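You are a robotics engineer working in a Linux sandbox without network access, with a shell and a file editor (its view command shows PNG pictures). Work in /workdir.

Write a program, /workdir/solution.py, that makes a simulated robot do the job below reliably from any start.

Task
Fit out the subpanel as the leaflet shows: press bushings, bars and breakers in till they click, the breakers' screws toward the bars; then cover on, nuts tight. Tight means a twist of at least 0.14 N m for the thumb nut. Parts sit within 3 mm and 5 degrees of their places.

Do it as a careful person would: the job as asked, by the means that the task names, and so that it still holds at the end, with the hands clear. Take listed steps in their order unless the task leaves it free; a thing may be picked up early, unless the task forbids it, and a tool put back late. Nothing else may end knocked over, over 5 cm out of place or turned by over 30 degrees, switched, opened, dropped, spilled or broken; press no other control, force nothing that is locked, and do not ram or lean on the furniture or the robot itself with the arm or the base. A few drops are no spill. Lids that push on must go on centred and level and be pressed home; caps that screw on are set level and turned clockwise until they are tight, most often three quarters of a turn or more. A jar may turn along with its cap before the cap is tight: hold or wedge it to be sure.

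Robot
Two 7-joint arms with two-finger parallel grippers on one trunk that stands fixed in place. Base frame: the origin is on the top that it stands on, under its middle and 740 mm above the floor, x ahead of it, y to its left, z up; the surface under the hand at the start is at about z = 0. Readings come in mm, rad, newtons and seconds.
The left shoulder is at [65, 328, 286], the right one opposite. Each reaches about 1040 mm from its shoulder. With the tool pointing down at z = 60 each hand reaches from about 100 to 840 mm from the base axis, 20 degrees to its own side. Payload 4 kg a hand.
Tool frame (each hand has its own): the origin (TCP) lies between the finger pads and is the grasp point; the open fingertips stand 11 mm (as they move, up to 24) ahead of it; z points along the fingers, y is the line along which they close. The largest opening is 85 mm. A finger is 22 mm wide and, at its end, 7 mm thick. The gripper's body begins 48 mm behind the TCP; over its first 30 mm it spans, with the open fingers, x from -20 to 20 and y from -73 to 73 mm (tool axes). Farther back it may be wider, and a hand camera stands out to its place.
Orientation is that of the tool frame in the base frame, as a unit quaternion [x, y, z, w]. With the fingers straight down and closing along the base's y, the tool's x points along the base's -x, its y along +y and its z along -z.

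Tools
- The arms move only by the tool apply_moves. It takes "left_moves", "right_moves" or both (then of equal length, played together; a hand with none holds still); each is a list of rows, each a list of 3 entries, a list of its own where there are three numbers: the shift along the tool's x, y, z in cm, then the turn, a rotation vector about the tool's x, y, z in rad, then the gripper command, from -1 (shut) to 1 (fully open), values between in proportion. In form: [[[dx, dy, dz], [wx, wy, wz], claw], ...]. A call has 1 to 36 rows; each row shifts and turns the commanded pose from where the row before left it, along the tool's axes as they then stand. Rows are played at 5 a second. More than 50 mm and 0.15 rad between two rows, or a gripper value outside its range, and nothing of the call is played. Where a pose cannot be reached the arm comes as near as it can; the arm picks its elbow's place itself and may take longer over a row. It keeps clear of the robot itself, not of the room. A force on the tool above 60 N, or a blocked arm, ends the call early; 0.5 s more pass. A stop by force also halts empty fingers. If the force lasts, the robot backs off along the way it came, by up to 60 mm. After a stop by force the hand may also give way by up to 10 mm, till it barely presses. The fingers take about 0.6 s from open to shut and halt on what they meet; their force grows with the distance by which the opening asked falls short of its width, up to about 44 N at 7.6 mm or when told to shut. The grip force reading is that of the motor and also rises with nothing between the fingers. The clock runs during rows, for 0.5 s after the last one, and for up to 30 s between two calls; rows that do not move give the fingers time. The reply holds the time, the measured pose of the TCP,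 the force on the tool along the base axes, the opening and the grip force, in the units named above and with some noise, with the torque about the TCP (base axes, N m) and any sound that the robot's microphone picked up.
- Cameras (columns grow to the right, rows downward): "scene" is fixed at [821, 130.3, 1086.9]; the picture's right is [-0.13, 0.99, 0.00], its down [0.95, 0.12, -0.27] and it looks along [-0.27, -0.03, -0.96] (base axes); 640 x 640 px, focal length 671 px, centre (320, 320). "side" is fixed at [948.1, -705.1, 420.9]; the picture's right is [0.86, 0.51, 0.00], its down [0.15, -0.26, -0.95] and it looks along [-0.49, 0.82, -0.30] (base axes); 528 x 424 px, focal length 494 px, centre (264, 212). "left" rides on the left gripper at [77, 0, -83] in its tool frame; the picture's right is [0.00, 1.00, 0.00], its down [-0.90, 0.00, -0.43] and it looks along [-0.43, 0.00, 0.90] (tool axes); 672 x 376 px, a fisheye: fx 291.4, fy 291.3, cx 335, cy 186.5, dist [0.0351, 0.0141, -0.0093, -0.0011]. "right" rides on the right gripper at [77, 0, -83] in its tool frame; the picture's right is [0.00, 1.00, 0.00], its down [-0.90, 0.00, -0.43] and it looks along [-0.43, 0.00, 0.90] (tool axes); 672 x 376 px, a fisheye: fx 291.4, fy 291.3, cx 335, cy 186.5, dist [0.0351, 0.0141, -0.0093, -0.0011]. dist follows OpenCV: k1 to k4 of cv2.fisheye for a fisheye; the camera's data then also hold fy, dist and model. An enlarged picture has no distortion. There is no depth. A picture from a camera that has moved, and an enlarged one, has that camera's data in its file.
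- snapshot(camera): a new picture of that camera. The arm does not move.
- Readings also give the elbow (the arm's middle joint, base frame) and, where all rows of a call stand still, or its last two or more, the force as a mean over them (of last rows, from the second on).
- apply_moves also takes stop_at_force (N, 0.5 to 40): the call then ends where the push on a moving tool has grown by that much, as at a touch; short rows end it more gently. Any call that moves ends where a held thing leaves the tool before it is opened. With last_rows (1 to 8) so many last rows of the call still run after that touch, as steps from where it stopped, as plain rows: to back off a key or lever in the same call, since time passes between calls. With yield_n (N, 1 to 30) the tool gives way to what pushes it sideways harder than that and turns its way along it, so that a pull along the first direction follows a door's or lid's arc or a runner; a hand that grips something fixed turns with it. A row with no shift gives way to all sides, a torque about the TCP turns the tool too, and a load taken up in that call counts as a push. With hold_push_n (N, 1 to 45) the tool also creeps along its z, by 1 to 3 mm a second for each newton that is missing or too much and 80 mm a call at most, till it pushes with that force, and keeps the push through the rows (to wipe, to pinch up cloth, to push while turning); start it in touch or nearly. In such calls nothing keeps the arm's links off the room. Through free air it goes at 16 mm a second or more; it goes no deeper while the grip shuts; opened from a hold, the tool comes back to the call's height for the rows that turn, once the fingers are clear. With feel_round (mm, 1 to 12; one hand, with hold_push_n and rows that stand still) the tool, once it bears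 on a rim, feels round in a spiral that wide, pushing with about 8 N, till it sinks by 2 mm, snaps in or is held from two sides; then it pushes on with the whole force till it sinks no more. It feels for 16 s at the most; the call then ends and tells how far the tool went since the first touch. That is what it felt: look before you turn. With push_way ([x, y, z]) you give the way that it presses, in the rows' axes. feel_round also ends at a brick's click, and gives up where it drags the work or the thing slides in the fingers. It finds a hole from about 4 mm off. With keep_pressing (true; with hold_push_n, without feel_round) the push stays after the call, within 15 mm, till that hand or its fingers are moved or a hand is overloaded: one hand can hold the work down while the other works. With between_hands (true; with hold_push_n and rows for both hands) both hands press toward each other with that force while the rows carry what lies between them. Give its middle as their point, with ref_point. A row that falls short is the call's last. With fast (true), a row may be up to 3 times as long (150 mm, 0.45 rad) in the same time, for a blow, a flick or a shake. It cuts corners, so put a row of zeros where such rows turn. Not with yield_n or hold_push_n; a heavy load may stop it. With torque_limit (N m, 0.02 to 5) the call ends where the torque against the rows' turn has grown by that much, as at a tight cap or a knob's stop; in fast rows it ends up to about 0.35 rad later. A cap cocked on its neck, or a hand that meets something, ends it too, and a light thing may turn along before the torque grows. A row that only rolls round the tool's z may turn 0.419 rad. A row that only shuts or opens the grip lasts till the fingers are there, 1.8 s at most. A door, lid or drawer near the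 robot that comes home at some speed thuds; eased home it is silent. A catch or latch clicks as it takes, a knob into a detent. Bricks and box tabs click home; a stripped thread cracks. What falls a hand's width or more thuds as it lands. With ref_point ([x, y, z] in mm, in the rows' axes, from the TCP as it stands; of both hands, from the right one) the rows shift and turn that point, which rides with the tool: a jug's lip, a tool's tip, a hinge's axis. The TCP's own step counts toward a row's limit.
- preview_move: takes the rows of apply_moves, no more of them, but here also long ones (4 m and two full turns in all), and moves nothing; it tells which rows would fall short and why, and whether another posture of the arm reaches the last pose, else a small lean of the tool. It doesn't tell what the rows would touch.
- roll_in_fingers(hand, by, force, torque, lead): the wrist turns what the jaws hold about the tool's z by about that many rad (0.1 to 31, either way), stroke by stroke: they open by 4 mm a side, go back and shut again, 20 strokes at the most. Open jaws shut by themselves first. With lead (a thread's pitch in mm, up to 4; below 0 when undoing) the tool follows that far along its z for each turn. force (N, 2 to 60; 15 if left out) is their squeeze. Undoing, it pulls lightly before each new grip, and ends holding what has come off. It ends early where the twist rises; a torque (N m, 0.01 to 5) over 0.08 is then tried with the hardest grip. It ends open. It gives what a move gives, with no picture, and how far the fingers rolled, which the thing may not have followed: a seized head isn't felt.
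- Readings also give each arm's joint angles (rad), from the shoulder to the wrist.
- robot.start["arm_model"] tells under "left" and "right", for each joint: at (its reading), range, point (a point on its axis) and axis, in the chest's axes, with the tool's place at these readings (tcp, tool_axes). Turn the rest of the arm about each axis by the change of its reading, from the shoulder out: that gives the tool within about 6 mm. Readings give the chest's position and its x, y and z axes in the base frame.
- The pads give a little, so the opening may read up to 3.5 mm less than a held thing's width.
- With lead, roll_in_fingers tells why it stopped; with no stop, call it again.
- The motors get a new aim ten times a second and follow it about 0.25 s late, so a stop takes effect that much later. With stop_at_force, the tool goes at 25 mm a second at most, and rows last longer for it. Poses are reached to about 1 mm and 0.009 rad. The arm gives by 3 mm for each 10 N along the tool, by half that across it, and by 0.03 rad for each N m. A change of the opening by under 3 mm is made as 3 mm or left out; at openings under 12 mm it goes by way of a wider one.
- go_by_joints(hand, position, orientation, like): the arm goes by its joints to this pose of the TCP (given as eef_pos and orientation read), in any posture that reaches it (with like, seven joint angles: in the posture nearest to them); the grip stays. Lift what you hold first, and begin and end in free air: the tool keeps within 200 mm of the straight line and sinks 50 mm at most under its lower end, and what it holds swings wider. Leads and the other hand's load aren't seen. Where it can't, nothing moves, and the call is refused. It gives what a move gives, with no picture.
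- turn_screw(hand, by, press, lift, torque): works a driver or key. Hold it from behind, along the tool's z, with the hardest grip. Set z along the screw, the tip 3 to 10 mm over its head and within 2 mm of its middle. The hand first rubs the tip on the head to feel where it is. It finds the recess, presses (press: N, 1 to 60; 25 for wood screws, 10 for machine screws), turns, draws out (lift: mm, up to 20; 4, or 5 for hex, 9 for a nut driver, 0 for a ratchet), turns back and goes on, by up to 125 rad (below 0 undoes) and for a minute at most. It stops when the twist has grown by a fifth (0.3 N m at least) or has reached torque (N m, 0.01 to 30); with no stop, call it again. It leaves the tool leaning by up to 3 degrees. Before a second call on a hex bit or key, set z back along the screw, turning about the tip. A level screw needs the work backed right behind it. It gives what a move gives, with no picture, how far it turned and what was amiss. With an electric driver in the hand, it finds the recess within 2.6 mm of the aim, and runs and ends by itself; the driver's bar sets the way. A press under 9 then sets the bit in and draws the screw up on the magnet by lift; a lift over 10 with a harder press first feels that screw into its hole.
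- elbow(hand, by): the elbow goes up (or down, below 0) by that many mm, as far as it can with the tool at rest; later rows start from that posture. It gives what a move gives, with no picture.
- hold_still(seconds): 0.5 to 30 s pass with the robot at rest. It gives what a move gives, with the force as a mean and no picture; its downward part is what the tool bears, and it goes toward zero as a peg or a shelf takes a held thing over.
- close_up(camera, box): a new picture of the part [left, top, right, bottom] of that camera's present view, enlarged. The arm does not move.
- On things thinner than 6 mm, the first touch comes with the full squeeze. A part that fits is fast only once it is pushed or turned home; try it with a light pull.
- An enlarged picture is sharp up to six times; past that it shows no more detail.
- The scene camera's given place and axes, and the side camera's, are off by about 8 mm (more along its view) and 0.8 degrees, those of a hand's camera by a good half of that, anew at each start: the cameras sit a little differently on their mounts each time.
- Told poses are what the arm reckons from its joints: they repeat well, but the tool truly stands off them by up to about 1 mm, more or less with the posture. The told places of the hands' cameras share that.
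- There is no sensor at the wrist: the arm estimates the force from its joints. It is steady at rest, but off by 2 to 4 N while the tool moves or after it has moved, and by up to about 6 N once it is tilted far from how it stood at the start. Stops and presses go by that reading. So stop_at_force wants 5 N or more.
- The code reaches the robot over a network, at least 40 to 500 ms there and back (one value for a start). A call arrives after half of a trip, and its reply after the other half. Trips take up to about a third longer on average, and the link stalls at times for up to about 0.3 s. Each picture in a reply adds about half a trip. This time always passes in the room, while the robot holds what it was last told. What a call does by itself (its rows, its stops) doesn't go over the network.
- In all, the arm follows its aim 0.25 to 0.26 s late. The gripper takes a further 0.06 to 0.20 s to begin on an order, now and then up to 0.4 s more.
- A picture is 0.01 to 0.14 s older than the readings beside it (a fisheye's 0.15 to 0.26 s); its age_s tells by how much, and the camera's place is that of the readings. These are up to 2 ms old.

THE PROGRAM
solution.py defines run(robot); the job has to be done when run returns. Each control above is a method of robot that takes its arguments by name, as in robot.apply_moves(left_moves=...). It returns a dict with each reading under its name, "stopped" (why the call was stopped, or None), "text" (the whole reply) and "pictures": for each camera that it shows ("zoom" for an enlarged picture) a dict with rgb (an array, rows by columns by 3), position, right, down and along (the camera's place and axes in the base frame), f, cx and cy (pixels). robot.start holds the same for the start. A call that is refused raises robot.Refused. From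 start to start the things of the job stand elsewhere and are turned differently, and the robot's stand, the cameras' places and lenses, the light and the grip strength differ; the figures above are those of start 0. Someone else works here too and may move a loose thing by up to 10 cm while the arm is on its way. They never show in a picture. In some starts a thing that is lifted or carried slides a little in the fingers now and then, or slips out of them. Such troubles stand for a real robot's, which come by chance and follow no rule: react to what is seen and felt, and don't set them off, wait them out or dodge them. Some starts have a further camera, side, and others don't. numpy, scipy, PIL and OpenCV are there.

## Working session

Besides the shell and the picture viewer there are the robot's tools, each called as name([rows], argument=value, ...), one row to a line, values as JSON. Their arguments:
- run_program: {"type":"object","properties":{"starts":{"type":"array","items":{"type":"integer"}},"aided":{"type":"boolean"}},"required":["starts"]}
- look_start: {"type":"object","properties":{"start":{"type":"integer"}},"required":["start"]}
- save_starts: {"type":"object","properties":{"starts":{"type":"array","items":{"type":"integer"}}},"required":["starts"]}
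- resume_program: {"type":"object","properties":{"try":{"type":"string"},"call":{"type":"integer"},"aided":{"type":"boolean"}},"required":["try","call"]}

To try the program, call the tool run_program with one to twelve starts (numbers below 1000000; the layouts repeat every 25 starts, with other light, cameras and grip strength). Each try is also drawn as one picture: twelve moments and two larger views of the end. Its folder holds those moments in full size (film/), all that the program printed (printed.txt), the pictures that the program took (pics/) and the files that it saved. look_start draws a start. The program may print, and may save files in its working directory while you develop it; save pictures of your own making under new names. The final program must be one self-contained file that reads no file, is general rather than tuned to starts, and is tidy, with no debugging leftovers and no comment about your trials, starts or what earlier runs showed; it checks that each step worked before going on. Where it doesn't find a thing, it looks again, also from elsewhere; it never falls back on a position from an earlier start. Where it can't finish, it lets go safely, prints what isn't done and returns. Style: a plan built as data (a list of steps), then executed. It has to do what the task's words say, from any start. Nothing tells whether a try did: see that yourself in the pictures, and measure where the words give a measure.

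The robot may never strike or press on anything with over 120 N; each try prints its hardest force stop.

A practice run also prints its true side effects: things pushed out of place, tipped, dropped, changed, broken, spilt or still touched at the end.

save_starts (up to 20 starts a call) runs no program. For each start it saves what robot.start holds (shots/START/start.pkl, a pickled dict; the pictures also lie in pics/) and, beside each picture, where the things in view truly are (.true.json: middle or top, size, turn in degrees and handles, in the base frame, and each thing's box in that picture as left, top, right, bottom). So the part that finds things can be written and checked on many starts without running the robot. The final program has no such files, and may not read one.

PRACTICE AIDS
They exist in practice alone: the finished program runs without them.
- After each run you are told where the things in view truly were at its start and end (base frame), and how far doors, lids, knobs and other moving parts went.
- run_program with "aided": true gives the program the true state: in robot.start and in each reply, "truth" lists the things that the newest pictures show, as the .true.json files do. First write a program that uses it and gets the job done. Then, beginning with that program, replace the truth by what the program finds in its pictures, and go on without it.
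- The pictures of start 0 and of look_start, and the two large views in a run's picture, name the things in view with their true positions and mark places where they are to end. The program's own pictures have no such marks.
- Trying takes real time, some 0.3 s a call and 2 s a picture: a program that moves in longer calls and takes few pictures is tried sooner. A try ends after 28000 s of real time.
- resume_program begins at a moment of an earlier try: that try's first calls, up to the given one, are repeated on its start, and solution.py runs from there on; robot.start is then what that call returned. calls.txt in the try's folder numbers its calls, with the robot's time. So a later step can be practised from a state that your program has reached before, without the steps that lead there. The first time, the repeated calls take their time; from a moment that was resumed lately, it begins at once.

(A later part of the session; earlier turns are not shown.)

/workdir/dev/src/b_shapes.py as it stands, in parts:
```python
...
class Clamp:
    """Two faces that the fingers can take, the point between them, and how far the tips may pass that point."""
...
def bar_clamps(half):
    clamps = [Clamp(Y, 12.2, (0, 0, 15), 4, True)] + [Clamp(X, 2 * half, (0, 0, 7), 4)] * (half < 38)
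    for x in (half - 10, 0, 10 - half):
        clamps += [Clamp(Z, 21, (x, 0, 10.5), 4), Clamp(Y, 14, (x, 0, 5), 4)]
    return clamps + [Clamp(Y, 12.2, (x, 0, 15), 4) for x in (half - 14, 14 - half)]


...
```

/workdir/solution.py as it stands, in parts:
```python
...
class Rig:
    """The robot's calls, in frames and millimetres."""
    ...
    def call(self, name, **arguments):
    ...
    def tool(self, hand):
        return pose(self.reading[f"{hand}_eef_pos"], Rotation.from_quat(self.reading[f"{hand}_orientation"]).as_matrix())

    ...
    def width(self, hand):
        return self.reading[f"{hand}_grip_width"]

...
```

```bash
cd /workdir; cat dev/src/i_job.py
```

```text
# ---------------------------------------------------------------- doing the job

ATTEMPTS, STIFFNESS, NUT_TWIST, NUT_PITCH, NUT_TRAVEL = 8, 3.3, 0.22, 0.8, 4.2


class Job:
    def __init__(self, robot):
        self.rig = Rig(robot)
        self.cameras = Cameras(self.rig)
        self.world = World(self.rig, self.cameras)
        self.held, self.failures, self.step = {}, [], None

    def planner(self):
        return Planner(self.rig, self.world, self.step, self.failures)

    # ---- getting about

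    def move(self, hand, goal, opening=None):
        width = round(max(self.rig.width(hand), opening or 0))
        body = self.held[hand].body if hand in self.held else hand_shape(width).blocks
        self.rig.travel(hand, goal, body, np.r_[self.world.obstacles(), self.rig.blocks(OTHER[hand])], opening)

    def rise(self, hand, by):
        self.rig.sure(self.rig.go(hand, shifted(self.rig.tool(hand), Z * by), step=25))

    def park(self, hand):
        bearing, arm = SIDE[hand] * 65 * DEG, self.rig.arms[hand]
        goal = fingers_down(np.r_[arm.shoulder[:2], HIGH] + turn(Z * bearing) @ X * 430, bearing)
        if self.rig.joints(hand)[1] < -0.2 and self.world.bench is None:
            self.rise(hand, HIGH + 30 - self.rig.tool(hand)[2, 3])
            self.rig.sure(self.rig.by_joints(hand, goal, arm.posture(goal)))
        if gap(self.rig.tool(hand), goal)[0] > 20:
            self.move(hand, goal)

    def get_ready(self):
        """Finds the panel, and corrects the three cameras' places by it."""
        for hand in HANDS:
            self.rise(hand, HIGH - self.rig.tool(hand)[2, 3])
            self.park(hand)
        view, centre = self.cameras.overview(), np.array([450, 0, BOARD_TOP])
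        peaks = search(view, PANEL.shape, turned_about(PANEL.shape, UPRIGHT, centre, 4 * DEG), pose(centre + Z * 25), 300, 3, 6)
        frames = [fit(PANEL.shape, frame, view, (8, 6, 5, 4, 3, 3, 3), (30, 30, 0.1, 0.01, 0.01, 0.2)) for _, frame in peaks]
        rough = max((judged([PANEL], frame, view, [])[0] for frame in frames), key=lambda part: part.score).frame

        def sighting(camera):
            picture = self.cameras.look(camera, carry(rough, PANEL.shape.corners))
            score, frame = sight_panel(picture, rough)
            if score < 0.5:
                raise Trouble(f"the {camera} camera does not show the panel clearly")
            return picture.told, frame

        for camera in self.cameras.mounts:
            self.cameras.mounts[camera] = np.eye(4)
        (told, seen), panels = sighting("scene"), []
        low = np.r_[self.world.stand, BENCH.blocks(shifted(rough, Z * 100))]
        for hand in HANDS:
            bearing = heading(rough[:3, 3] - self.rig.arms[hand].shoulder)
            tools = [self.cameras.aim(hand, rough[:3, 3] + Z * 25, 270, turn(Z * (bearing + SIDE[hand] * yaw * DEG))
                                      @ turn(Y * lean * DEG) @ fingers_down(0 * Z, 0)[:3, :3])
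                     for yaw, lean in ((70, 0), (0, -22), (-70, 0))]
            self.move(hand, shifted(tools[0], Z * (HIGH - tools[0][2, 3])))
            found = []
            for tool in tools:
                self.rig.travel(hand, tool, hand_shape(85).blocks, low)
                found.append(sighting(hand))
            panels.append(self.cameras.align(hand, found))
            self.rise(hand, HIGH - self.rig.tool(hand)[2, 3])
            self.park(hand)
        panel = pose(np.mean(panels, 0)[:3, 3], turn(Z * heading(np.mean(panels, 0)[:3, 0])))
        self.cameras.mounts["scene"] = inverse(told) @ panel @ inverse(seen) @ told
        self.world.panel, self.world.bench = panel, shifted(panel, Z * (BOARD_TOP - panel[2, 3]))

    # ---- taking, passing on and letting go

    def holds(self, hand, grip):
        return self.rig.asked[hand] == 0 and -4.5 < self.rig.width(hand) - grip.width < 2.5

    def close_on(self, hand, grip, tool, opening, start):
        """Goes in from `start` mm back, feeling for anything in the way, and shuts the fingers."""
        self.rig.sure(self.rig.go(hand, backed(tool, start), opening))
        self.rig.settle(hand, backed(tool, start))
        stopped = self.rig.go(hand, tool, step=5, stop_at_force=10)["stopped"]
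        if gap(self.rig.tool(hand), tool)[0] > 3:
            self.failures.append(tool)
            self.rig.go(hand, backed(tool, start), step=25)
            raise Trouble(f"the {hand} hand did not get to the {grip.kind.name}: {stopped}")
        self.rig.grip(hand, 0)
        if not self.holds(hand, grip):
            width = self.rig.width(hand)
            self.failures.append(tool)
            self.rig.grip(hand, opening)
            self.rig.go(hand, backed(tool, start), step=25)
            raise Trouble(f"the {hand} hand shut to {width} mm, not on the {grip.kind.name}")
        self.held[hand] = grip

    def pick(self, move):
        hand, part = move.hand, move.part
        for _ in range(3):
            self.move(hand, backed(move.tool, LOOK_BACK), move.opening)
            self.failures.append(move.tool)
            self.world.inspect(hand, part)
            self.failures.pop()
            move = self.planner().picking([part], [hand])
            if move is None:
                raise Trouble(f"the {part.kind.name} lies otherwise than it seemed")
            distance, angle = gap(self.rig.tool(hand), backed(move.tool, LOOK_BACK))
            if distance < 30 and angle < 0.3:
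                break
        self.move(hand, backed(move.tool, LOOK_BACK), move.opening)
        try:
            self.close_on(hand, move.grip, move.tool, move.opening, 30)
        finally:
            self.world.loose.remove(part)
        self.rise(hand, max(30, 100 - part.corners[:, 2].min()))
        return hand

    def examine(self, hand, holder):
        """Measures with one hand's camera how the part sits in the holder's fingers."""
        grip, tool = self.held[holder], self.rig.tool(holder)
        if not self.holds(holder, grip):
            raise Trouble(f"the {grip.kind.name} has left the {holder} hand")
        expected, shape = grip.part(tool), grip.kind.shape
        view = self.cameras.look(hand, np.r_[expected.corners, ball(expected.middle, shape.radius + 8)])
        pads = carry(tool, Z * (fingertip(grip.width) - 5))
        starts = [nudged(expected.frame, pads, np.r_[tool[:3, :3] @ (x, 0, z), tool[:3, 1] * angle])
                  for x, z, angle in ((0, 0, 0), (3, 0, 0), (-3, 0, 0), (0, 4, 0), (0, -3, 0), (0, 2, 0.15), (0, 2, -0.15))]
        side = 0.7 if hand == holder else 3
        spread = (5, side, 4, 0.02 * side, 0.15 if grip.kind.leans else 0.04, 0.02 * side)
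        _, frame = best_fit(shape, starts, view, (3, 3, 2, 2, 1.5, 1, 1), spread, expected=expected.frame, axes=tool[:3, :3])
        twins = [frame] + [fit(shape, frame @ spin(Z * np.pi), view, (1.5, 1), spread, axes=tool[:3, :3])] * ("metal" in grip.kind.colours)
        seen = likeliest([part for twin in twins for part in judged(family(grip.kind), twin, view, [])], expected)
        if seen.score < 0.25:
            raise Trouble(f"the {grip.kind.name} is not seen in the {holder} hand")
        self.held[holder] = Grip(seen.kind, inverse(seen.frame) @ tool, grip.width, grip.seats)

    def hand_over(self, move):
        giver, taker = move.hand, OTHER[move.hand]
        self.move(giver, move.tool)
        for _ in range(2):
            tool = self.held[giver].part(self.rig.tool(giver)).frame @ move.taker.frame
            self.move(taker, backed(tool, STANDOFF), min(85, move.taker.width + 14))
            self.examine(taker, giver)
            part = self.held[giver].part(self.rig.tool(giver))
            distance, angle = gap(tool, part.frame @ move.taker.frame)
            if part.kind is not move.taker.kind or angle > 1:
                self.park(taker)
                return giver
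            if distance < 5 and angle < 0.1:
                break
        tool = part.frame @ move.taker.frame
        if distances(move.taker.hand(tool, 14), self.rig.blocks(giver)).min() < 1:
            raise Trouble(f"the {part.kind.name} has slid too far to be passed on")
        self.close_on(taker, move.taker, tool, min(85, move.taker.width + 14), 30)
        del self.held[giver]
        self.rig.grip(giver, move.opening)
        self.rig.sure(self.rig.go(giver, backed(self.rig.tool(giver), 70), step=25))
        self.park(giver)
        return taker

    def lower(self, hand, tool, start, beyond):
        """Goes down from `start` mm over the tool's frame until something is felt; gives the height left."""
        self.rig.go(hand, shifted(tool, -Z * beyond), step=min(4, start / 4), stop_at_force=7)
        if not self.holds(hand, self.held[hand]):
            raise Trouble(f"the {self.held[hand].kind.name} has left the {hand} hand")
        return self.rig.tool(hand)[2, 3] - tool[2, 3]

    def let_go(self, hand, opening):
        for _ in range(3):
            if self.rig.force(hand)[2] > 7:
                self.rise(hand, (self.rig.force(hand)[2] - 2) / STIFFNESS)
        part = self.held.pop(hand).part(self.rig.tool(hand))
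        self.rig.grip(hand, opening)
        return part

    def set_down(self, hand):
        move = self.planner().setting_down(hand, self.held[hand])
        if move is None:
            raise Trouble(f"there is no room to lay the {self.held[hand].kind.name} down")
        self.move(hand, shifted(move.tool, Z * HOVER))
        self.rig.sure(self.rig.go(hand, shifted(move.tool, Z * 25)))
        self.lower(hand, move.tool, 25, 10)
        part = self.let_go(hand, move.opening)
        part.score = 0.6
        self.world.loose.append(part)
        self.rise(hand, LOOK_BACK)

    # ---- putting in

    def bring_home(self, hand):
        """Lowers the held part onto its seat; gives the move that has it there."""
        step = self.step
        for _ in range(3):
            move = self.planner().seating(hand, self.held[hand])
            if move:
                self.move(hand, shifted(move.tool, Z * HOVER))
                self.examine(hand, hand)
                step.sight(self, hand)
                move = self.planner().seating(hand, self.held[hand])
            if move is None:
                raise Trouble(f"the {step.kind.name} sits badly in the {hand} hand")
            if gap(self.rig.tool(hand), move.tool)[1] > 0.3:
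                continue
            aside, above = self.world.panel[:3, :3] @ step.aside, shifted(move.tool, Z * step.above)
            self.rig.sure(self.rig.go(hand, shifted(move.tool, aside + Z * HOVER)))
            if not self.rig.go(hand, shifted(above, aside), step=5, stop_at_force=10)["stopped"]:
                self.rig.settle(hand, above, 0.3)
                height = self.lower(hand, move.tool, step.above, 6) - step.touch
                if height > 2.2:
                    self.rig.play(hand, [self.rig.tool(hand)] * 2, hold_push_n=10, feel_round=3,
                                  push_way=list(-self.rig.tool(hand)[2, :3]))
                    height = self.rig.tool(hand)[2, 3] - move.tool[2, 3] - step.touch
                if height < 2.2:
                    return move
            self.rise(hand, HOVER - (self.rig.tool(hand) - move.tool)[2, 3])
        self.failures.append(move.tool)
        raise Trouble(f"the {step.kind.name} does not go into its place")

    def sight_open_panel(self, hand):
        self.world.measure_panel(hand, [self.held[hand].part(self.rig.tool(hand)).screen])

    def sight_nothing(self, hand):
        """The cover hides the panel, which this hand has measured just before."""

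    def sight_cover(self, hand):
        self.world.measure_cover(hand, [self.held[hand].part(self.rig.tool(hand)).screen])

    def push(self, hand, force):
        tool = self.rig.tool(hand)
        self.rig.play(hand, [tool] * 4, hold_push_n=force, push_way=list(-tool[2, :3]))

    def in_place(self, hand):
        """Whether the hand's camera shows the step's part on its seat."""
        kind, seat = self.step.kind, self.world.panel @ self.step.seat
        view = self.cameras.look(hand, ball(carry(seat, kind.shape.middle), kind.shape.radius + 15))
        screens = [screen for screen in self.world.screens()[1:]]
        frame = fit(kind.shape, seat, view, (3, 3, 2, 2, 1.5, 1), (3, 3, 2, 0.03, 0.03, 0.03), screens)
        distance, angle = gap(frame, seat)
        return judged([kind], frame, view, screens)[0].score > 0.25 and distance < 3.5 and angle < 5 * DEG

    def press_in(self, hand):
        """Presses the part until it clicks: in the grip first, then with shut fingers from above."""
        clicks = self.rig.clicks
        move = self.bring_home(hand)
        for force in self.step.forces:
            if self.rig.clicks == clicks:
                self.push(hand, force)
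        self.let_go(hand, move.opening)
        self.rise(hand, HOVER)
        if not self.in_place(hand) and self.rig.clicks == clicks:
            raise Trouble(f"the {self.step.kind.name} is not on its seat")
        if self.rig.clicks == clicks:
            top = carry(self.world.panel @ self.step.seat, self.step.top)
            tool = fingers_down(top + Z * fingertip(0), heading(move.tool[:3, 0]))
            self.rig.go(hand, shifted(tool, Z * 12), 0)
            self.rig.go(hand, shifted(tool, -Z * 5), step=3, stop_at_force=7)
            for force in (30, 45):
                if self.rig.clicks == clicks:
                    self.push(hand, force)
            if self.rig.clicks == clicks:
                self.rig.go(hand, shifted(tool, -Z * 55 / STIFFNESS), step=1.5)
            self.rise(hand, HOVER)
            if self.rig.clicks == clicks:
                print(f"The {self.step.name} was pressed hard, but no click was heard.")

    def lay_on(self, hand):
        move = self.bring_home(hand)
        self.push(hand, 10)
        self.let_go(hand, move.opening)
        self.rise(hand, HOVER + 40)
        if not self.in_place(hand):
            raise Trouble("the cover does not lie flat on the panel")

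    def screw_on(self, hand):
        move = self.bring_home(hand)
        self.push(hand, 5)
        nut = self.let_go(hand, move.opening)
        self.rig.settle(hand, fingers_down(nut.frame[:3, 3] + Z * (3.5 + fingertip(move.grip.width)), heading(move.tool[:3, 0])))
        for _ in range(4):
            reply = self.rig.call("roll_in_fingers", hand=hand, by=20, force=20, torque=NUT_TWIST, lead=NUT_PITCH)
            if "twist" in reply["text"]:
                break
        self.rig.asked[hand] = self.rig.width(hand)
        self.rise(hand, HOVER)
        if not self.in_place(hand):
            raise Trouble("the nut is not down on the cover")

    # ---- one step of the plan

    def attempt(self):
        """Brings the step nearer to its end; tells whether it is done."""
        if not self.held:
            for hand in HANDS:
                self.park(hand)
            self.world.survey(self.step.kind)
            move = self.planner().next_pick()
            if move.part.kind.name == "cover":
                self.move(move.hand, shifted(self.planner().seating(move.hand, move.grip).tool, Z * 130))
                self.world.measure_panel(move.hand)
            self.pick(move)
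        hand, grip = next(iter(self.held.items()))
        planner = self.planner()
        if planner.seating(hand, grip):
            self.step.action(self, hand)
            self.world.seats.append((self.step.kind, self.step.seat))
            return True
        if planner.handing(hand, grip):
            self.hand_over(planner.handing(hand, grip))
        else:
            self.set_down(hand)
        return False

    def recover(self):
        """Lays down what is still held and takes the hands clear."""
        for hand in sorted(HANDS, key=lambda hand: hand in self.held):
            if hand in self.held and not self.holds(hand, self.held[hand]):
                del self.held[hand]
            if self.rig.tool(hand)[2, 3] < 170:
                self.rig.go(hand, shifted(self.rig.tool(hand), Z * 60), step=25)
            if hand in self.held:
                self.set_down(hand)
            self.park(hand)

    def carry_out(self, step):
        self.step, self.failures, troubles = step, [], 0
        for _ in range(3 * ATTEMPTS):
            try:
                if troubles and not self.calm:
                    self.recover()
                self.calm = True
                if self.attempt():
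                    return True
            except Trouble as trouble:
                print(f"{step.name}: {trouble}")
                troubles, self.calm = troubles + 1, False
                if troubles == ATTEMPTS:
                    break
        return False


# ---------------------------------------------------------------- the plan

@dataclass(eq=False)
class Step:
    """One part to go to its place, which is given in the panel's frame."""
    name: str
    kind: Kind
    place: tuple
    action: callable = Job.press_in
    sight: callable = Job.sight_open_panel
    above: float = 12.0
    touch: float = 1.3
    aside: tuple = (0, 0, 0)
    top: tuple = (0, 0, 0)
    forces: tuple = (15, 25, 35, 45)
    steepest: float = 32 * DEG

    @property
    def seat(self):
        return pose(self.place)


SLOTS = [("60 A", 1.5), ("20 A", 3), ("15 A", 4), ("15 A", 5), ("30 A", 6), ("20 A", 7), ("15 A", 8)]
PLAN = [
    *(Step(f"bushing {number}", KINDS["bushing"], (x, y, 2.0), top=(0, 0, 16), forces=(15, 22, 28))
      for number, (x, y) in enumerate(HOLES, 1)),
    *(Step(name, KINDS[name], (x, y, FLOOR), top=(0, 0, 21), forces=(15, 25, 35)) for name, (x, y) in HOLDERS.items()),
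    *(Step(f"{rating} breaker in slot {int(slot)}", KINDS[f"{rating} breaker"], (slot_x(slot), 0, SLOT_FLOOR),
           aside=(2.5, 0, 0), top=(0, -9, 58), steepest=20 * DEG) for rating, slot in SLOTS),
    Step("cover", KINDS["cover"], (0, 0, RIM), Job.lay_on, Job.sight_nothing, above=26, touch=0, steepest=8 * DEG),
    *(Step(f"thumb nut {number}", KINDS["nut"], (x, y, RIM + 2), Job.screw_on, Job.sight_cover, above=18,
           touch=NUT_TRAVEL, steepest=5 * DEG) for number, (x, y) in enumerate(STUDS, 1)),
]


def run(robot):
    job = Job(robot)
    job.get_ready()
    for number, step in enumerate(PLAN):
        if not job.carry_out(step):
            print("Not done:", ", ".join(left.name for left in PLAN[number:]))
            break
    job.recover()
```

```bash
cd /workdir; cat dev/lib.py dev/build.py dev/x_common.py dev/t15.py; ls runs; ls runs/012_start0 runs/008_start0
```

```text
import glob,pickle,json,sys,time,os
from PIL import Image
for _f in sorted(glob.glob('/workdir/dev/src/*.py')): exec(compile(open(_f).read(),_f,'exec'))
np.set_printoptions(precision=2,suppress=True,linewidth=170)
def start(i): return pickle.load(open(f'/workdir/shots/{i}/start.pkl','rb'))
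def truth(i):
    th={}
    for f in sorted(glob.glob(f'/workdir/shots/{i}/pics/*.true.json')):
        for t in json.load(open(f))['things']:
            th.setdefault((t['name'],tuple(t['centre'])),dict(t,cams=[]))['cams'].append(f.split('_')[-1].split('.')[0])
    return list(th.values())
def true_panel(i):
    c=[t for t in truth(i) if 'cover' in t['name']][0]
    for yaw in (c['yaw']-90,c['yaw']+90):
        if 0<yaw%360<180: return pose(c['centre'],turn(Z*yaw*DEG))@pose([252,20,-22])
def draw(v,items,up=1,gam=.7,others=()):
    im=(255*(cv2.resize(v.rgb,None,fx=up,fy=up,interpolation=cv2.INTER_CUBIC)/255.)**gam).astype(np.uint8)
    for it in items:
        shape,frame=it[:2]
        i=visible_edges(v,shape,frame,others); uv=v.project(carry(frame,shape.points[i]))[0]
        for u in (uv+.5)*up-.5: cv2.circle(im,tuple(np.round(u*16).astype(int)),12,(255,0,255),-1,cv2.LINE_AA,4)
        if len(it)>2 and len(uv): cv2.putText(im,it[2],(int(uv[:,0].min()*up),int(uv[:,1].min()*up-3)),0,.45,(0,0,0),3); cv2.putText(im,it[2],(int(uv[:,0].min()*up),int(uv[:,1].min()*up-3)),0,.45,(255,255,0),1)
    return im
def grid(ims,n,out='a.png',scale=1):
    H=max(i.shape[0] for i in ims); W=max(i.shape[1] for i in ims)
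    o=np.zeros(((len(ims)+n-1)//n*H,n*W,3),np.uint8)
    for k,i in enumerate(ims): o[k//n*H:k//n*H+i.shape[0],k%n*W:k%n*W+i.shape[1]]=i
    if scale!=1: o=cv2.resize(o,None,fx=scale,fy=scale,interpolation=cv2.INTER_AREA)
    Image.fromarray(o).save(out)
def records(f):
    out=[]
    with open(f,'rb') as h:
        while True:
            try: d=pickle.load(h)
            except EOFError: break
            out+=d if isinstance(d,list) else [d]
    return out
def view_of(d,mounts):
    p=dict(d['pic'])
    if 'jpg' in p: p['rgb']=cv2.imdecode(p['jpg'],1)
    return View(d['cam'],p,mounts,[(hand_shape(round(w),h!=d['cam']),d[h],2.) for h,w in zip(HANDS,d['w'])])
import sys,glob,os
os.chdir(os.path.dirname(os.path.abspath(__file__)))
def source(extra=()):
    return '\n\n'.join(open(f).read().rstrip('\n')+'\n' for f in sorted(glob.glob('src/*.py'))+list(extra))
if __name__=='__main__':
    open('../solution.py','w').write(source(sys.argv[1:]))
    print(len(open('../solution.py').read().splitlines()),'lines')
import time
np.set_printoptions(precision=2,suppress=True,linewidth=170)
FAR=np.array([[0,0,-500,1,1,1,1,0,0,0,1,0,0,0,1.]])
def trav(r,h,G,o=None,obs=FAR):
    st=r.route(h,G,hand_shape(85).blocks,obs)
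    if st is None:
        print('no route'); r.by_joints(h,G,r.arms[h].posture(G)); return
    for k,fr in enumerate(st):
        if k: r.call('elbow',hand=h,by=300); print('  elbow',r.joints(h))
        if fr: r.play(h,fr,o)
def settle(r,h,G):
    for k in range(2):
        d,a=gap(r.tool(h),G)
        if d<.3 and a<.003: break
        r.go(h,G)
def rep(r,h,tag,G=None):
    x=r.reading; e=(r.tool(h)[:3,3]-G[:3,3]) if G is not None else r.tool(h)[:3,3]
    ex=[l for l in x['text'].splitlines() if not l.startswith(('left_','right_','chest','time_s','left j','right j','truth'))]
    print(f"{x['time_s']:.0f} {tag}",e,(turn_of(r.tool(h)@inverse(G))/DEG) if G is not None else '','F',r.force(h),'w',r.width(h),(x['stopped'] or '')[17:70],' | '.join(e for e in ex if 'stopped in' not in e)[:400])
import pickle
DATA=[]
def keep(r,name,v,**k):
    DATA.append(dict(name=name,cam=v.camera,pic=dict(jpg=cv2.imencode('.png',v.rgb)[1],f=v.focal,cx=v.centre[0]+.5,cy=v.centre[1]+.5,position=v.told[:3,3],right=v.told[:3,0],down=v.told[:3,1],along=v.told[:3,2]),left=r.tool('left'),right=r.tool('right'),w=(r.width('left'),r.width('right')),**k))
    pickle.dump(DATA[-1],open('data.pkl','ab'))
def ball(c,r): return np.array(c)+r*np.r_[np.eye(3),-np.eye(3)]
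from lib import *
R=records('../runs/008_start0/data.pkl'); M={k:np.eye(4) for k in ('scene',)+HANDS}
print([d['name'] for d in R], R[0].keys())
ims=[]
for d in R:
    if d['name'] in('brk_hover','bar_hover','cover_hover','coveron','nut_hover','nuton'):
        p=d['pic']; ims.append(cv2.imdecode(p['jpg'],1) if 'jpg' in p else p['rgb'])
grid(ims,3,scale=.7)
003_start2
004_start0
005_start0
006_start0
007_start0
008_start0
009_start0
010_start1
010_start12
010_start2
010_start5
011_start1
011_start12
011_start2
011_start3
011_start4
011_start5
012_start0
012_start1
012_start12
012_start13
012_start16
012_start17
012_start2
012_start4
012_start5
012_start6
012_start7
012_start9
runs/008_start0:
calls.txt
data.pkl
film
film.png
pics
printed.txt
solution.py

runs/012_start0:
cal.pkl
calls.txt
data.pkl
film
film.png
log.txt
parts.pkl
pics
printed.txt
solution.py
```

```bash
cd /workdir/dev; python - <<'E'
import re
p='src/b_shapes.py'; s=open(p).read()
s=s.replace("""    clamps = [Clamp(Y, 12.2, (0, 0, 15), 4, True)] + [Clamp(X, 2 * half, (0, 0, 7), 4)] * (half < 38)
""","""    clamps = [Clamp(Y, 12.2, (0, 0, 15), 4, True)]
    if half < 38:
        clamps.append(Clamp(X, 2 * half, (0, 0, 7), 4))
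""")
open(p,'w').write(s)
E
OMP_NUM_THREADS=1 python t15.py
```

```text
['brk_recv', 'brk_side', 'brk_hover', 'bar_recv', 'bar_side', 'bar_hover', 'cover_hover', 'coveron', 'nut_hover', 'nuton'] dict_keys(['name', 'cam', 'pic', 'left', 'right', 'w', 'W'])
```

View /workdir/dev/a.png

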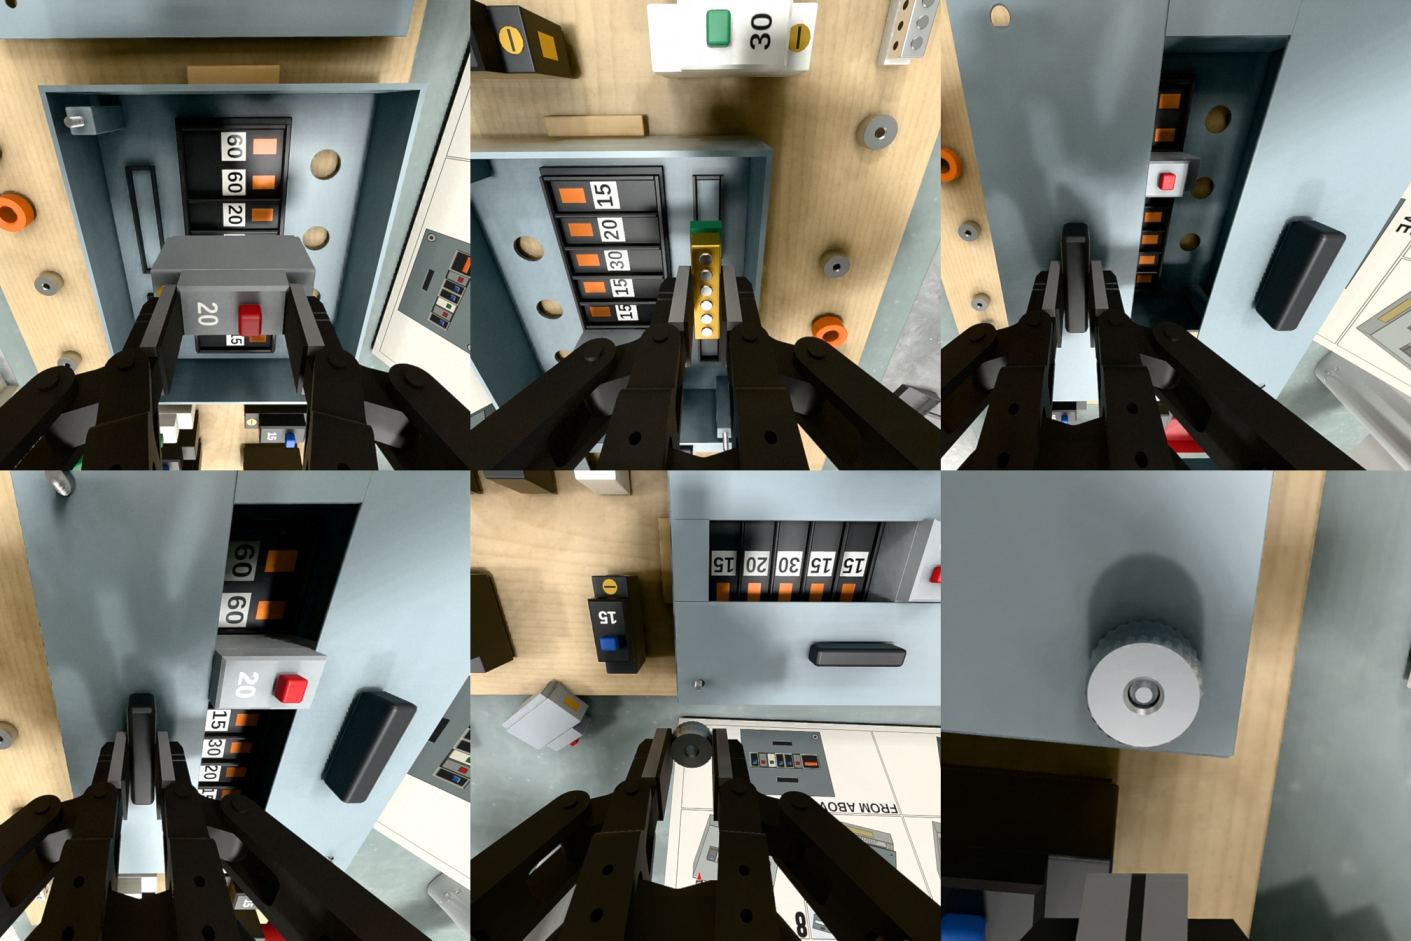

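```bash
cd /workdir/runs; ls 008_start0/pics | head -30; cut -c1-150 008_start0/calls.txt | head -12; tail -5 008_start0/calls.txt | cut -c1-200; tail -20 008_start0/printed.txt | cut -c1-400; cat 009_start0/printed.txt | cut -c1-300 | tail -20; cat ../dev/t10.py; du -sh 012_start0/pics; ls 012_start0/pics | wc -l
```

```text
000_left.json
000_left.png
000_right.json
000_right.png
000_scene.json
000_scene.png
000_side.json
000_side.png
013_zoom.json
013_zoom.png
015_zoom.json
015_zoom.png
023_zoom.json
023_zoom.png
042_zoom.json
042_zoom.png
044_zoom.json
044_zoom.png
052_zoom.json
052_zoom.png
074_zoom.json
074_zoom.png
080_zoom.json
080_zoom.png
092_zoom.json
092_zoom.png
105_zoom.json
105_zoom.png
106_scene.json
106_scene.png
1 8.1 s go_by_joints
2 10.0 s apply_moves
3 11.0 s apply_moves
4 11.9 s apply_moves
5 13.7 s apply_moves
6 15.2 s apply_moves
7 19.3 s apply_moves
8 27.1 s apply_moves
9 27.3 s close_up
10 28.9 s apply_moves
11 29.1 s close_up
12 30.9 s apply_moves
79 238.6 s roll_in_fingers
80 295.5 s roll_in_fingers
81 296.8 s apply_moves
82 297.0 s close_up
83 297.3 s snapshot
70 has [-0.6  -0.01  0.11] [ 0.03 -0.11 -0.04] F [ 0.1 -1.2  0.6] w 12.5  
87 touch [0.9 0.5 2.8] [ 0.16 -0.    0.16] F [ 0.   1.7 -0.5] w 12.5 (right hand): the force on the tool changed by as muc 
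88 push [1.1 0.8 1.4] [ 0.16 -0.16  0.16] F [-4.8 -3.  19.5] w 12.5  heard: snap
real 164.14562821388245
[0.98, 0.39, -1.02]
97 at [ 0.2  0.6 -0.2] [ 0.11 -0.    0.  ] F [ 1.2 -0.1  0. ] w 28.5  
98 shut [ 0.2  0.4 -0.1] [ 0.11 -0.11 -0.11] F [2.1 0.9 1.1] w 12.9  
[-0.27, 0.69, -5.71] [0.06, -0.11, -0.01] 12.9
  elbow [ 0.92  0.74  0.41  1.29 -0.29  1.17 -1.93]
112 touch [0.8 0.2 0.3] [0.24 0.08 0.16] F [ 3.9  0.9 -2. ] w 12.9 (right hand): the force on the tool changed by as muc 
real 247.7991383075714
124 at [0.6  0.5  0.36] [-0.   -0.46  0.  ] F [-0.9  3.1 -1.7] w 32.0  
126 shut [ 0.1   0.7  -0.14] [ 0.11 -0.23  0.  ] F [-0.2  2.5 -2. ] w 20.7  
135 touch [ 0.1   0.   -3.74] [-0.11  0.    0.  ] F [ 1.4  2.7 -0.4] w 20.7  
182 roll [ 1.1  -0.4  -5.54] [   0.15    0.31 -147.73] F [ 0.8  2.2 -1.4] w 31.2  fingers rolled: 12.008 | strokes: 5
real 465.2345290184021
239 roll [ 0.9  -1.1  -6.94] [  -0.27    0.82 -115.57] F [-0.1  1.  -1.7] w 31.2  fingers rolled: 12.008 | strokes: 6
real 672.4333877563477
296 roll [ 0.7  -0.9  -8.14] [ -0.88   1.38 -83.67] F [-0.3 -0.2 -0.7] w 31.2  fingers rolled: 12.008 | strokes: 6
real 871.0148975849152
144 open [354.7 158.7 102.8]  F [ 1.6  2.8 -0.5] w 31.6  
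   yaw -3.00 tq [-0.36, 0.23, -0.01] [-0.14  0.6  -0.93  2.12  0.71  0.76  1.75] real 46
149 back [352.  158.9  99.9]  F [ 1.5  1.4 -1.2] w 31.6  
   yaw 2.00 tq [-0.08, 0.11, -0.04] [ 1.4   0.76  1.34  2.19 -0.94  0.99 -1.51] real 55
150 shut [352.3 158.9 100. ]  F [ 3.3  1.4 -1.1] w 20.7  
   yaw 2.00 tq [0.01, 0.17, -0.04] [ 1.4   0.76  1.34  2.19 -0.94  0.99 -1.51] real 59
155 roll [353.8 157.7  99.6]  F [0.9 0.6 6.2] w 20.7  
   yaw -0.50 tq [-0.26, -0.26, 0.07] [ 0.99  0.45  0.61  2.17 -0.43  0.64  0.43] real 83
159 roll [352.  157.9  99.3]  F [0.3 0.7 5.7] w 20.7  
   yaw -3.00 tq [0.03, 0.08, -0.1] [ 0.39  0.42 -0.18  2.15  0.13  0.58  2.34] real 109
161 open [351.9 157.9  99.2]  F [ 0.9  1.  -1.6] w 31.6  
   yaw -3.00 tq [0.04, 0.09, -0.13] [ 0.39  0.42 -0.18  2.15  0.13  0.58  2.34] real 114
166 back [351.8 159.7  96.3]  F [-0.1  1.2 -0.8] w 31.6  
   yaw 2.01 tq [-0.03, -0.12, -0.04] [ 1.43  0.87  1.45  2.19 -1.01  1.09 -1.43] real 122
167 shut [352.6 158.8  96.6]  F [-0.4 -0.7 -0.4] w 20.7  
   yaw 2.00 tq [-0.04, -0.28, -0.01] [ 1.42  0.87  1.44  2.18 -1.01  1.1  -1.43] real 127
171 roll [353.7 157.9  96.3]  F [-0.2 -1.5  5.1] w 20.7  
   yaw -0.50 tq [-0.19, -0.11, -0.09] [ 1.08  0.49  0.75  2.18 -0.55  0.67  0.55] real 153
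175 roll [352.9 157.5  96. ]  F [ 1.5  0.5 -0.4] w 20.7 (left hand): the torque grew by the amount asked; the 
   yaw -1.80 tq [-0.22, 0.16, -0.17] [ 0.78  0.42  0.33  2.17 -0.24  0.58  1.52] real 175
from lib import *
from t6 import kind_of
def floor_of(P):
    def floor(kind,p):
        x,y,_=carry(inverse(P),p)
        if kind.name=='cover': return 26.
        return 14. if abs(x)<360 and -220<y<120 else 0.
    return floor
def load(i):
    M,P=pickle.load(open(f'../runs/012_start{i}/cal.pkl','rb')); A=records(f'../runs/012_start{i}/data.pkl'); R=[d for d in A if d['name']=='tile']
    return P,[(view_of(d,M),P@pose([*d['at'],0]),118) for d in R if d['at'][1]<200 and d['at'][0]<500],view_of(A[0],M)
if __name__=='__main__':
  for i in map(int,sys.argv[1:]):
    P,areas,whole=load(i); floor=floor_of(P); t0=time.time(); c=[]; T=[]; got=[]
    big=[(whole,P@pose([x,y,0]),118) for x in(-270,-50,170,390) for y in(-155,70,295)]
    for bar in(.52,.42,.3):
      for ks in FAMILIES:
        ks=[k for k in ks if sum(g.kind is k for g in got)<k.count]
        if not ks: continue
        n=sum(k.count-sum(g.kind is k for g in got) for k in ks); A=big if ks[0].shape.radius>80 else areas
        others=[(PANEL,P,.5)]+[g.screen for g in got]
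        for v,_,_ in A: v.pass_over(others+[(e,P,0) for e in BENCH_EDGES])
        t1=time.time(); cs=sightings(ks,A,floor,others,4+3*n); T.append('%s%.1f'%(ks[0].name[:2],time.time()-t1)); c+=cs
        for p in cs:
            if p.score>bar and sum(g.kind is p.kind for g in got)<p.kind.count and all(p.distance(g)>-6 for g in got): got.append(p)
    print(i,*T); o=[]
    for t in truth(i):
        k=kind_of(t)
        if k is None: continue
        g=min([g for g in got if g.kind is k],key=lambda g:np.linalg.norm(g.middle-t['centre']),default=None)
        if g is None: o.append(k.name+' MISSING'); continue
        e=g.middle-t['centre']; tl=np.degrees(np.arccos(g.frame[2,2]))
        rival=max([p.score for p in c if p.kind is k and not any(np.linalg.norm(p.middle-h.middle)<20 for h in got if h.kind is k)],default=0)
        flip=max([p.score for p in c if np.linalg.norm(p.middle-g.middle)<20 and (p.kind is not k or 'break' in k.name and gap(p.frame,g.frame)[1]>1)],default=0)
        bad=np.linalg.norm(e)>5.5 or abs(tl-t['tilt'])>8
        o.append('%s %d/%d/%d'%(k.name[:2],g.score*100,rival*100,flip*100)+(' **%s t%d/%d'%(e.round(),tl,t['tilt']) if bad else ''))
    print('   ','; '.join(o),'tray',['%.2f'%g.score for g in got if g.kind.name=='tray'])
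    pickle.dump([(g.kind.name,g.frame,g.score) for g in got],open(f'../runs/012_start{i}/parts.pkl','wb'))
16M	012_start0/pics
54
```

```bash
cd /workdir/dev; cat > x6.py <<'E'
def run(robot):
    r=Rig(robot); h='left' if r.tool('left')[2,3]<r.tool('right')[2,3] else 'right'
    print(h,r.tool(h)[:3,3],r.width(h))
    for k in range(3):
        t=time.time()
        x=r.call('roll_in_fingers',hand=h,by=12,force=20,torque=.22,lead=.8)
        print({k:v for k,v in x.items() if k not in('pictures','text') and not k.startswith(('left' if h=='right' else 'right','chest'))}); print([l for l in x['text'].splitlines() if not l.startswith(('left_','right_','chest'))],time.time()-t)
        if x['stopped']: break
E
python build.py x_common.py x6.py; sed -n 74,83p ../runs/008_start0/calls.txt; grep -n "roll_in" ../runs/008_start0/solution.py
```

```text
1844 lines
74 130.9 s apply_moves
75 131.8 s apply_moves
76 132.7 s apply_moves
77 134.6 s apply_moves
78 182.0 s roll_in_fingers
79 238.6 s roll_in_fingers
80 295.5 s roll_in_fingers
81 296.8 s apply_moves
82 297.0 s close_up
83 297.3 s snapshot
665:        x=r.call('roll_in_fingers',hand='left',by=12,force=20,torque=.2,lead=.8); rep(r,'left','roll',T@g); print('real',time.time()-t0)
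```

resume_program(try="008_start0", call=80)

```text
start 0: the program ran to its end; ended at 335 s after 1 calls; force stops 0; side effects: none; picture: runs/013_start0/film.png
truly, at the start (base frame, mm): subpanel cover middle [455.0, -202.0, 36.0], turned 180.0 degrees; cable bushing middle [627.0, -117.0, 22.0], turned 78.0 degrees; cable bushing middle [610.0, 10.0, 22.0], turned 90.0 degrees; cable bushing middle [621.0, -38.0, 22.0], turned 8.0 degrees; neutral terminal bar middle [610.0, 255.0, 25.0], turned 90.0 degrees; ground terminal bar middle [648.0, 372.0, 21.0], turned -142.0 degrees; double breaker middle [390.0, 355.0, 47.0], turned 90.0 degrees; grey single breaker middle [287.0, 309.0, 20.0], turned 180.0 degrees; black single breaker middle [515.0, 330.0, 47.0], turned 90.0 degrees; black single breaker middle [390.0, 220.0, 47.0], turned 90.0 degrees; white single breaker middle [515.0, 220.0, 47.0], turned 90.0 degrees; grey single breaker middle [497.0, 467.0, 12.0], turned -31.0 degrees; black single breaker middle [515.0, 275.0, 47.0], turned 90.0 degrees; thumb nut middle [603.0, 79.0, 20.0], turned -168.0 degrees; thumb nut middle [610.0, 177.0, 20.0], turned 90.0 degrees; leaflet middle [181.0, -25.0, 133.0], turned 88.0 degrees
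truly, at the end (base frame, mm): subpanel cover middle [433.0, 49.0, 80.0], turned 90.0 degrees; cable bushing middle [627.0, -117.0, 22.0], turned 78.0 degrees; cable bushing middle [610.0, 10.0, 22.0], turned 90.0 degrees; cable bushing middle [621.0, -38.0, 22.0], turned 8.0 degrees; neutral terminal bar middle [610.0, 255.0, 25.0], turned 90.0 degrees; ground terminal bar middle [503.0, 120.0, 32.0], turned -90.0 degrees; double breaker middle [390.0, 355.0, 47.0], turned 90.0 degrees; grey single breaker middle [286.0, 309.0, 20.0], turned 180.0 degrees; black single breaker middle [515.0, 330.0, 47.0], turned 90.0 degrees; black single breaker middle [390.0, 220.0, 47.0], turned 90.0 degrees; white single breaker middle [515.0, 220.0, 47.0], turned 90.0 degrees; grey single breaker middle [434.0, 12.0, 59.0], turned 90.0 degrees; black single breaker middle [515.0, 275.0, 47.0], turned 90.0 degrees; thumb nut middle [352.0, 158.0, 77.0], turned -106.0 degrees; thumb nut middle [610.0, 177.0, 20.0], turned 90.0 degrees; subpanel box middle [434.0, 50.0, 49.0], turned 90.0 degrees
left [352.4 157.2 102.1] 31.2
{'stopped': 'the twist at the wrist rose to the torque asked for', 'time_s': 334.5, 'left_eef_pos': [352.5, 157.5, 101.2], 'left_orientation': [-0.599, 0.801, 0.011, -0.005], 'left_contact_force': [0.6, 2.1, -1.8], 'left_mean force': [0.53, 2.08, -1.82], 'left_ft_torque': [-0.15, 0.06, -0.01], 'left_grip_width': 31.2, 'left_finger_force': 0.0, 'left_joint angles': [0.089, 0.494, -0.588, 2.112, 0.428, 0.677, 0.89], 'left_elbow': [255.9, 318.9, 658.1], 'fingers rolled': 6.44, 'strokes': 5}
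['time_s: 334.5', 'fingers rolled: 6.44', 'strokes: 5', 'stopped: the twist at the wrist rose to the torque asked for'] 157.18321323394775
```

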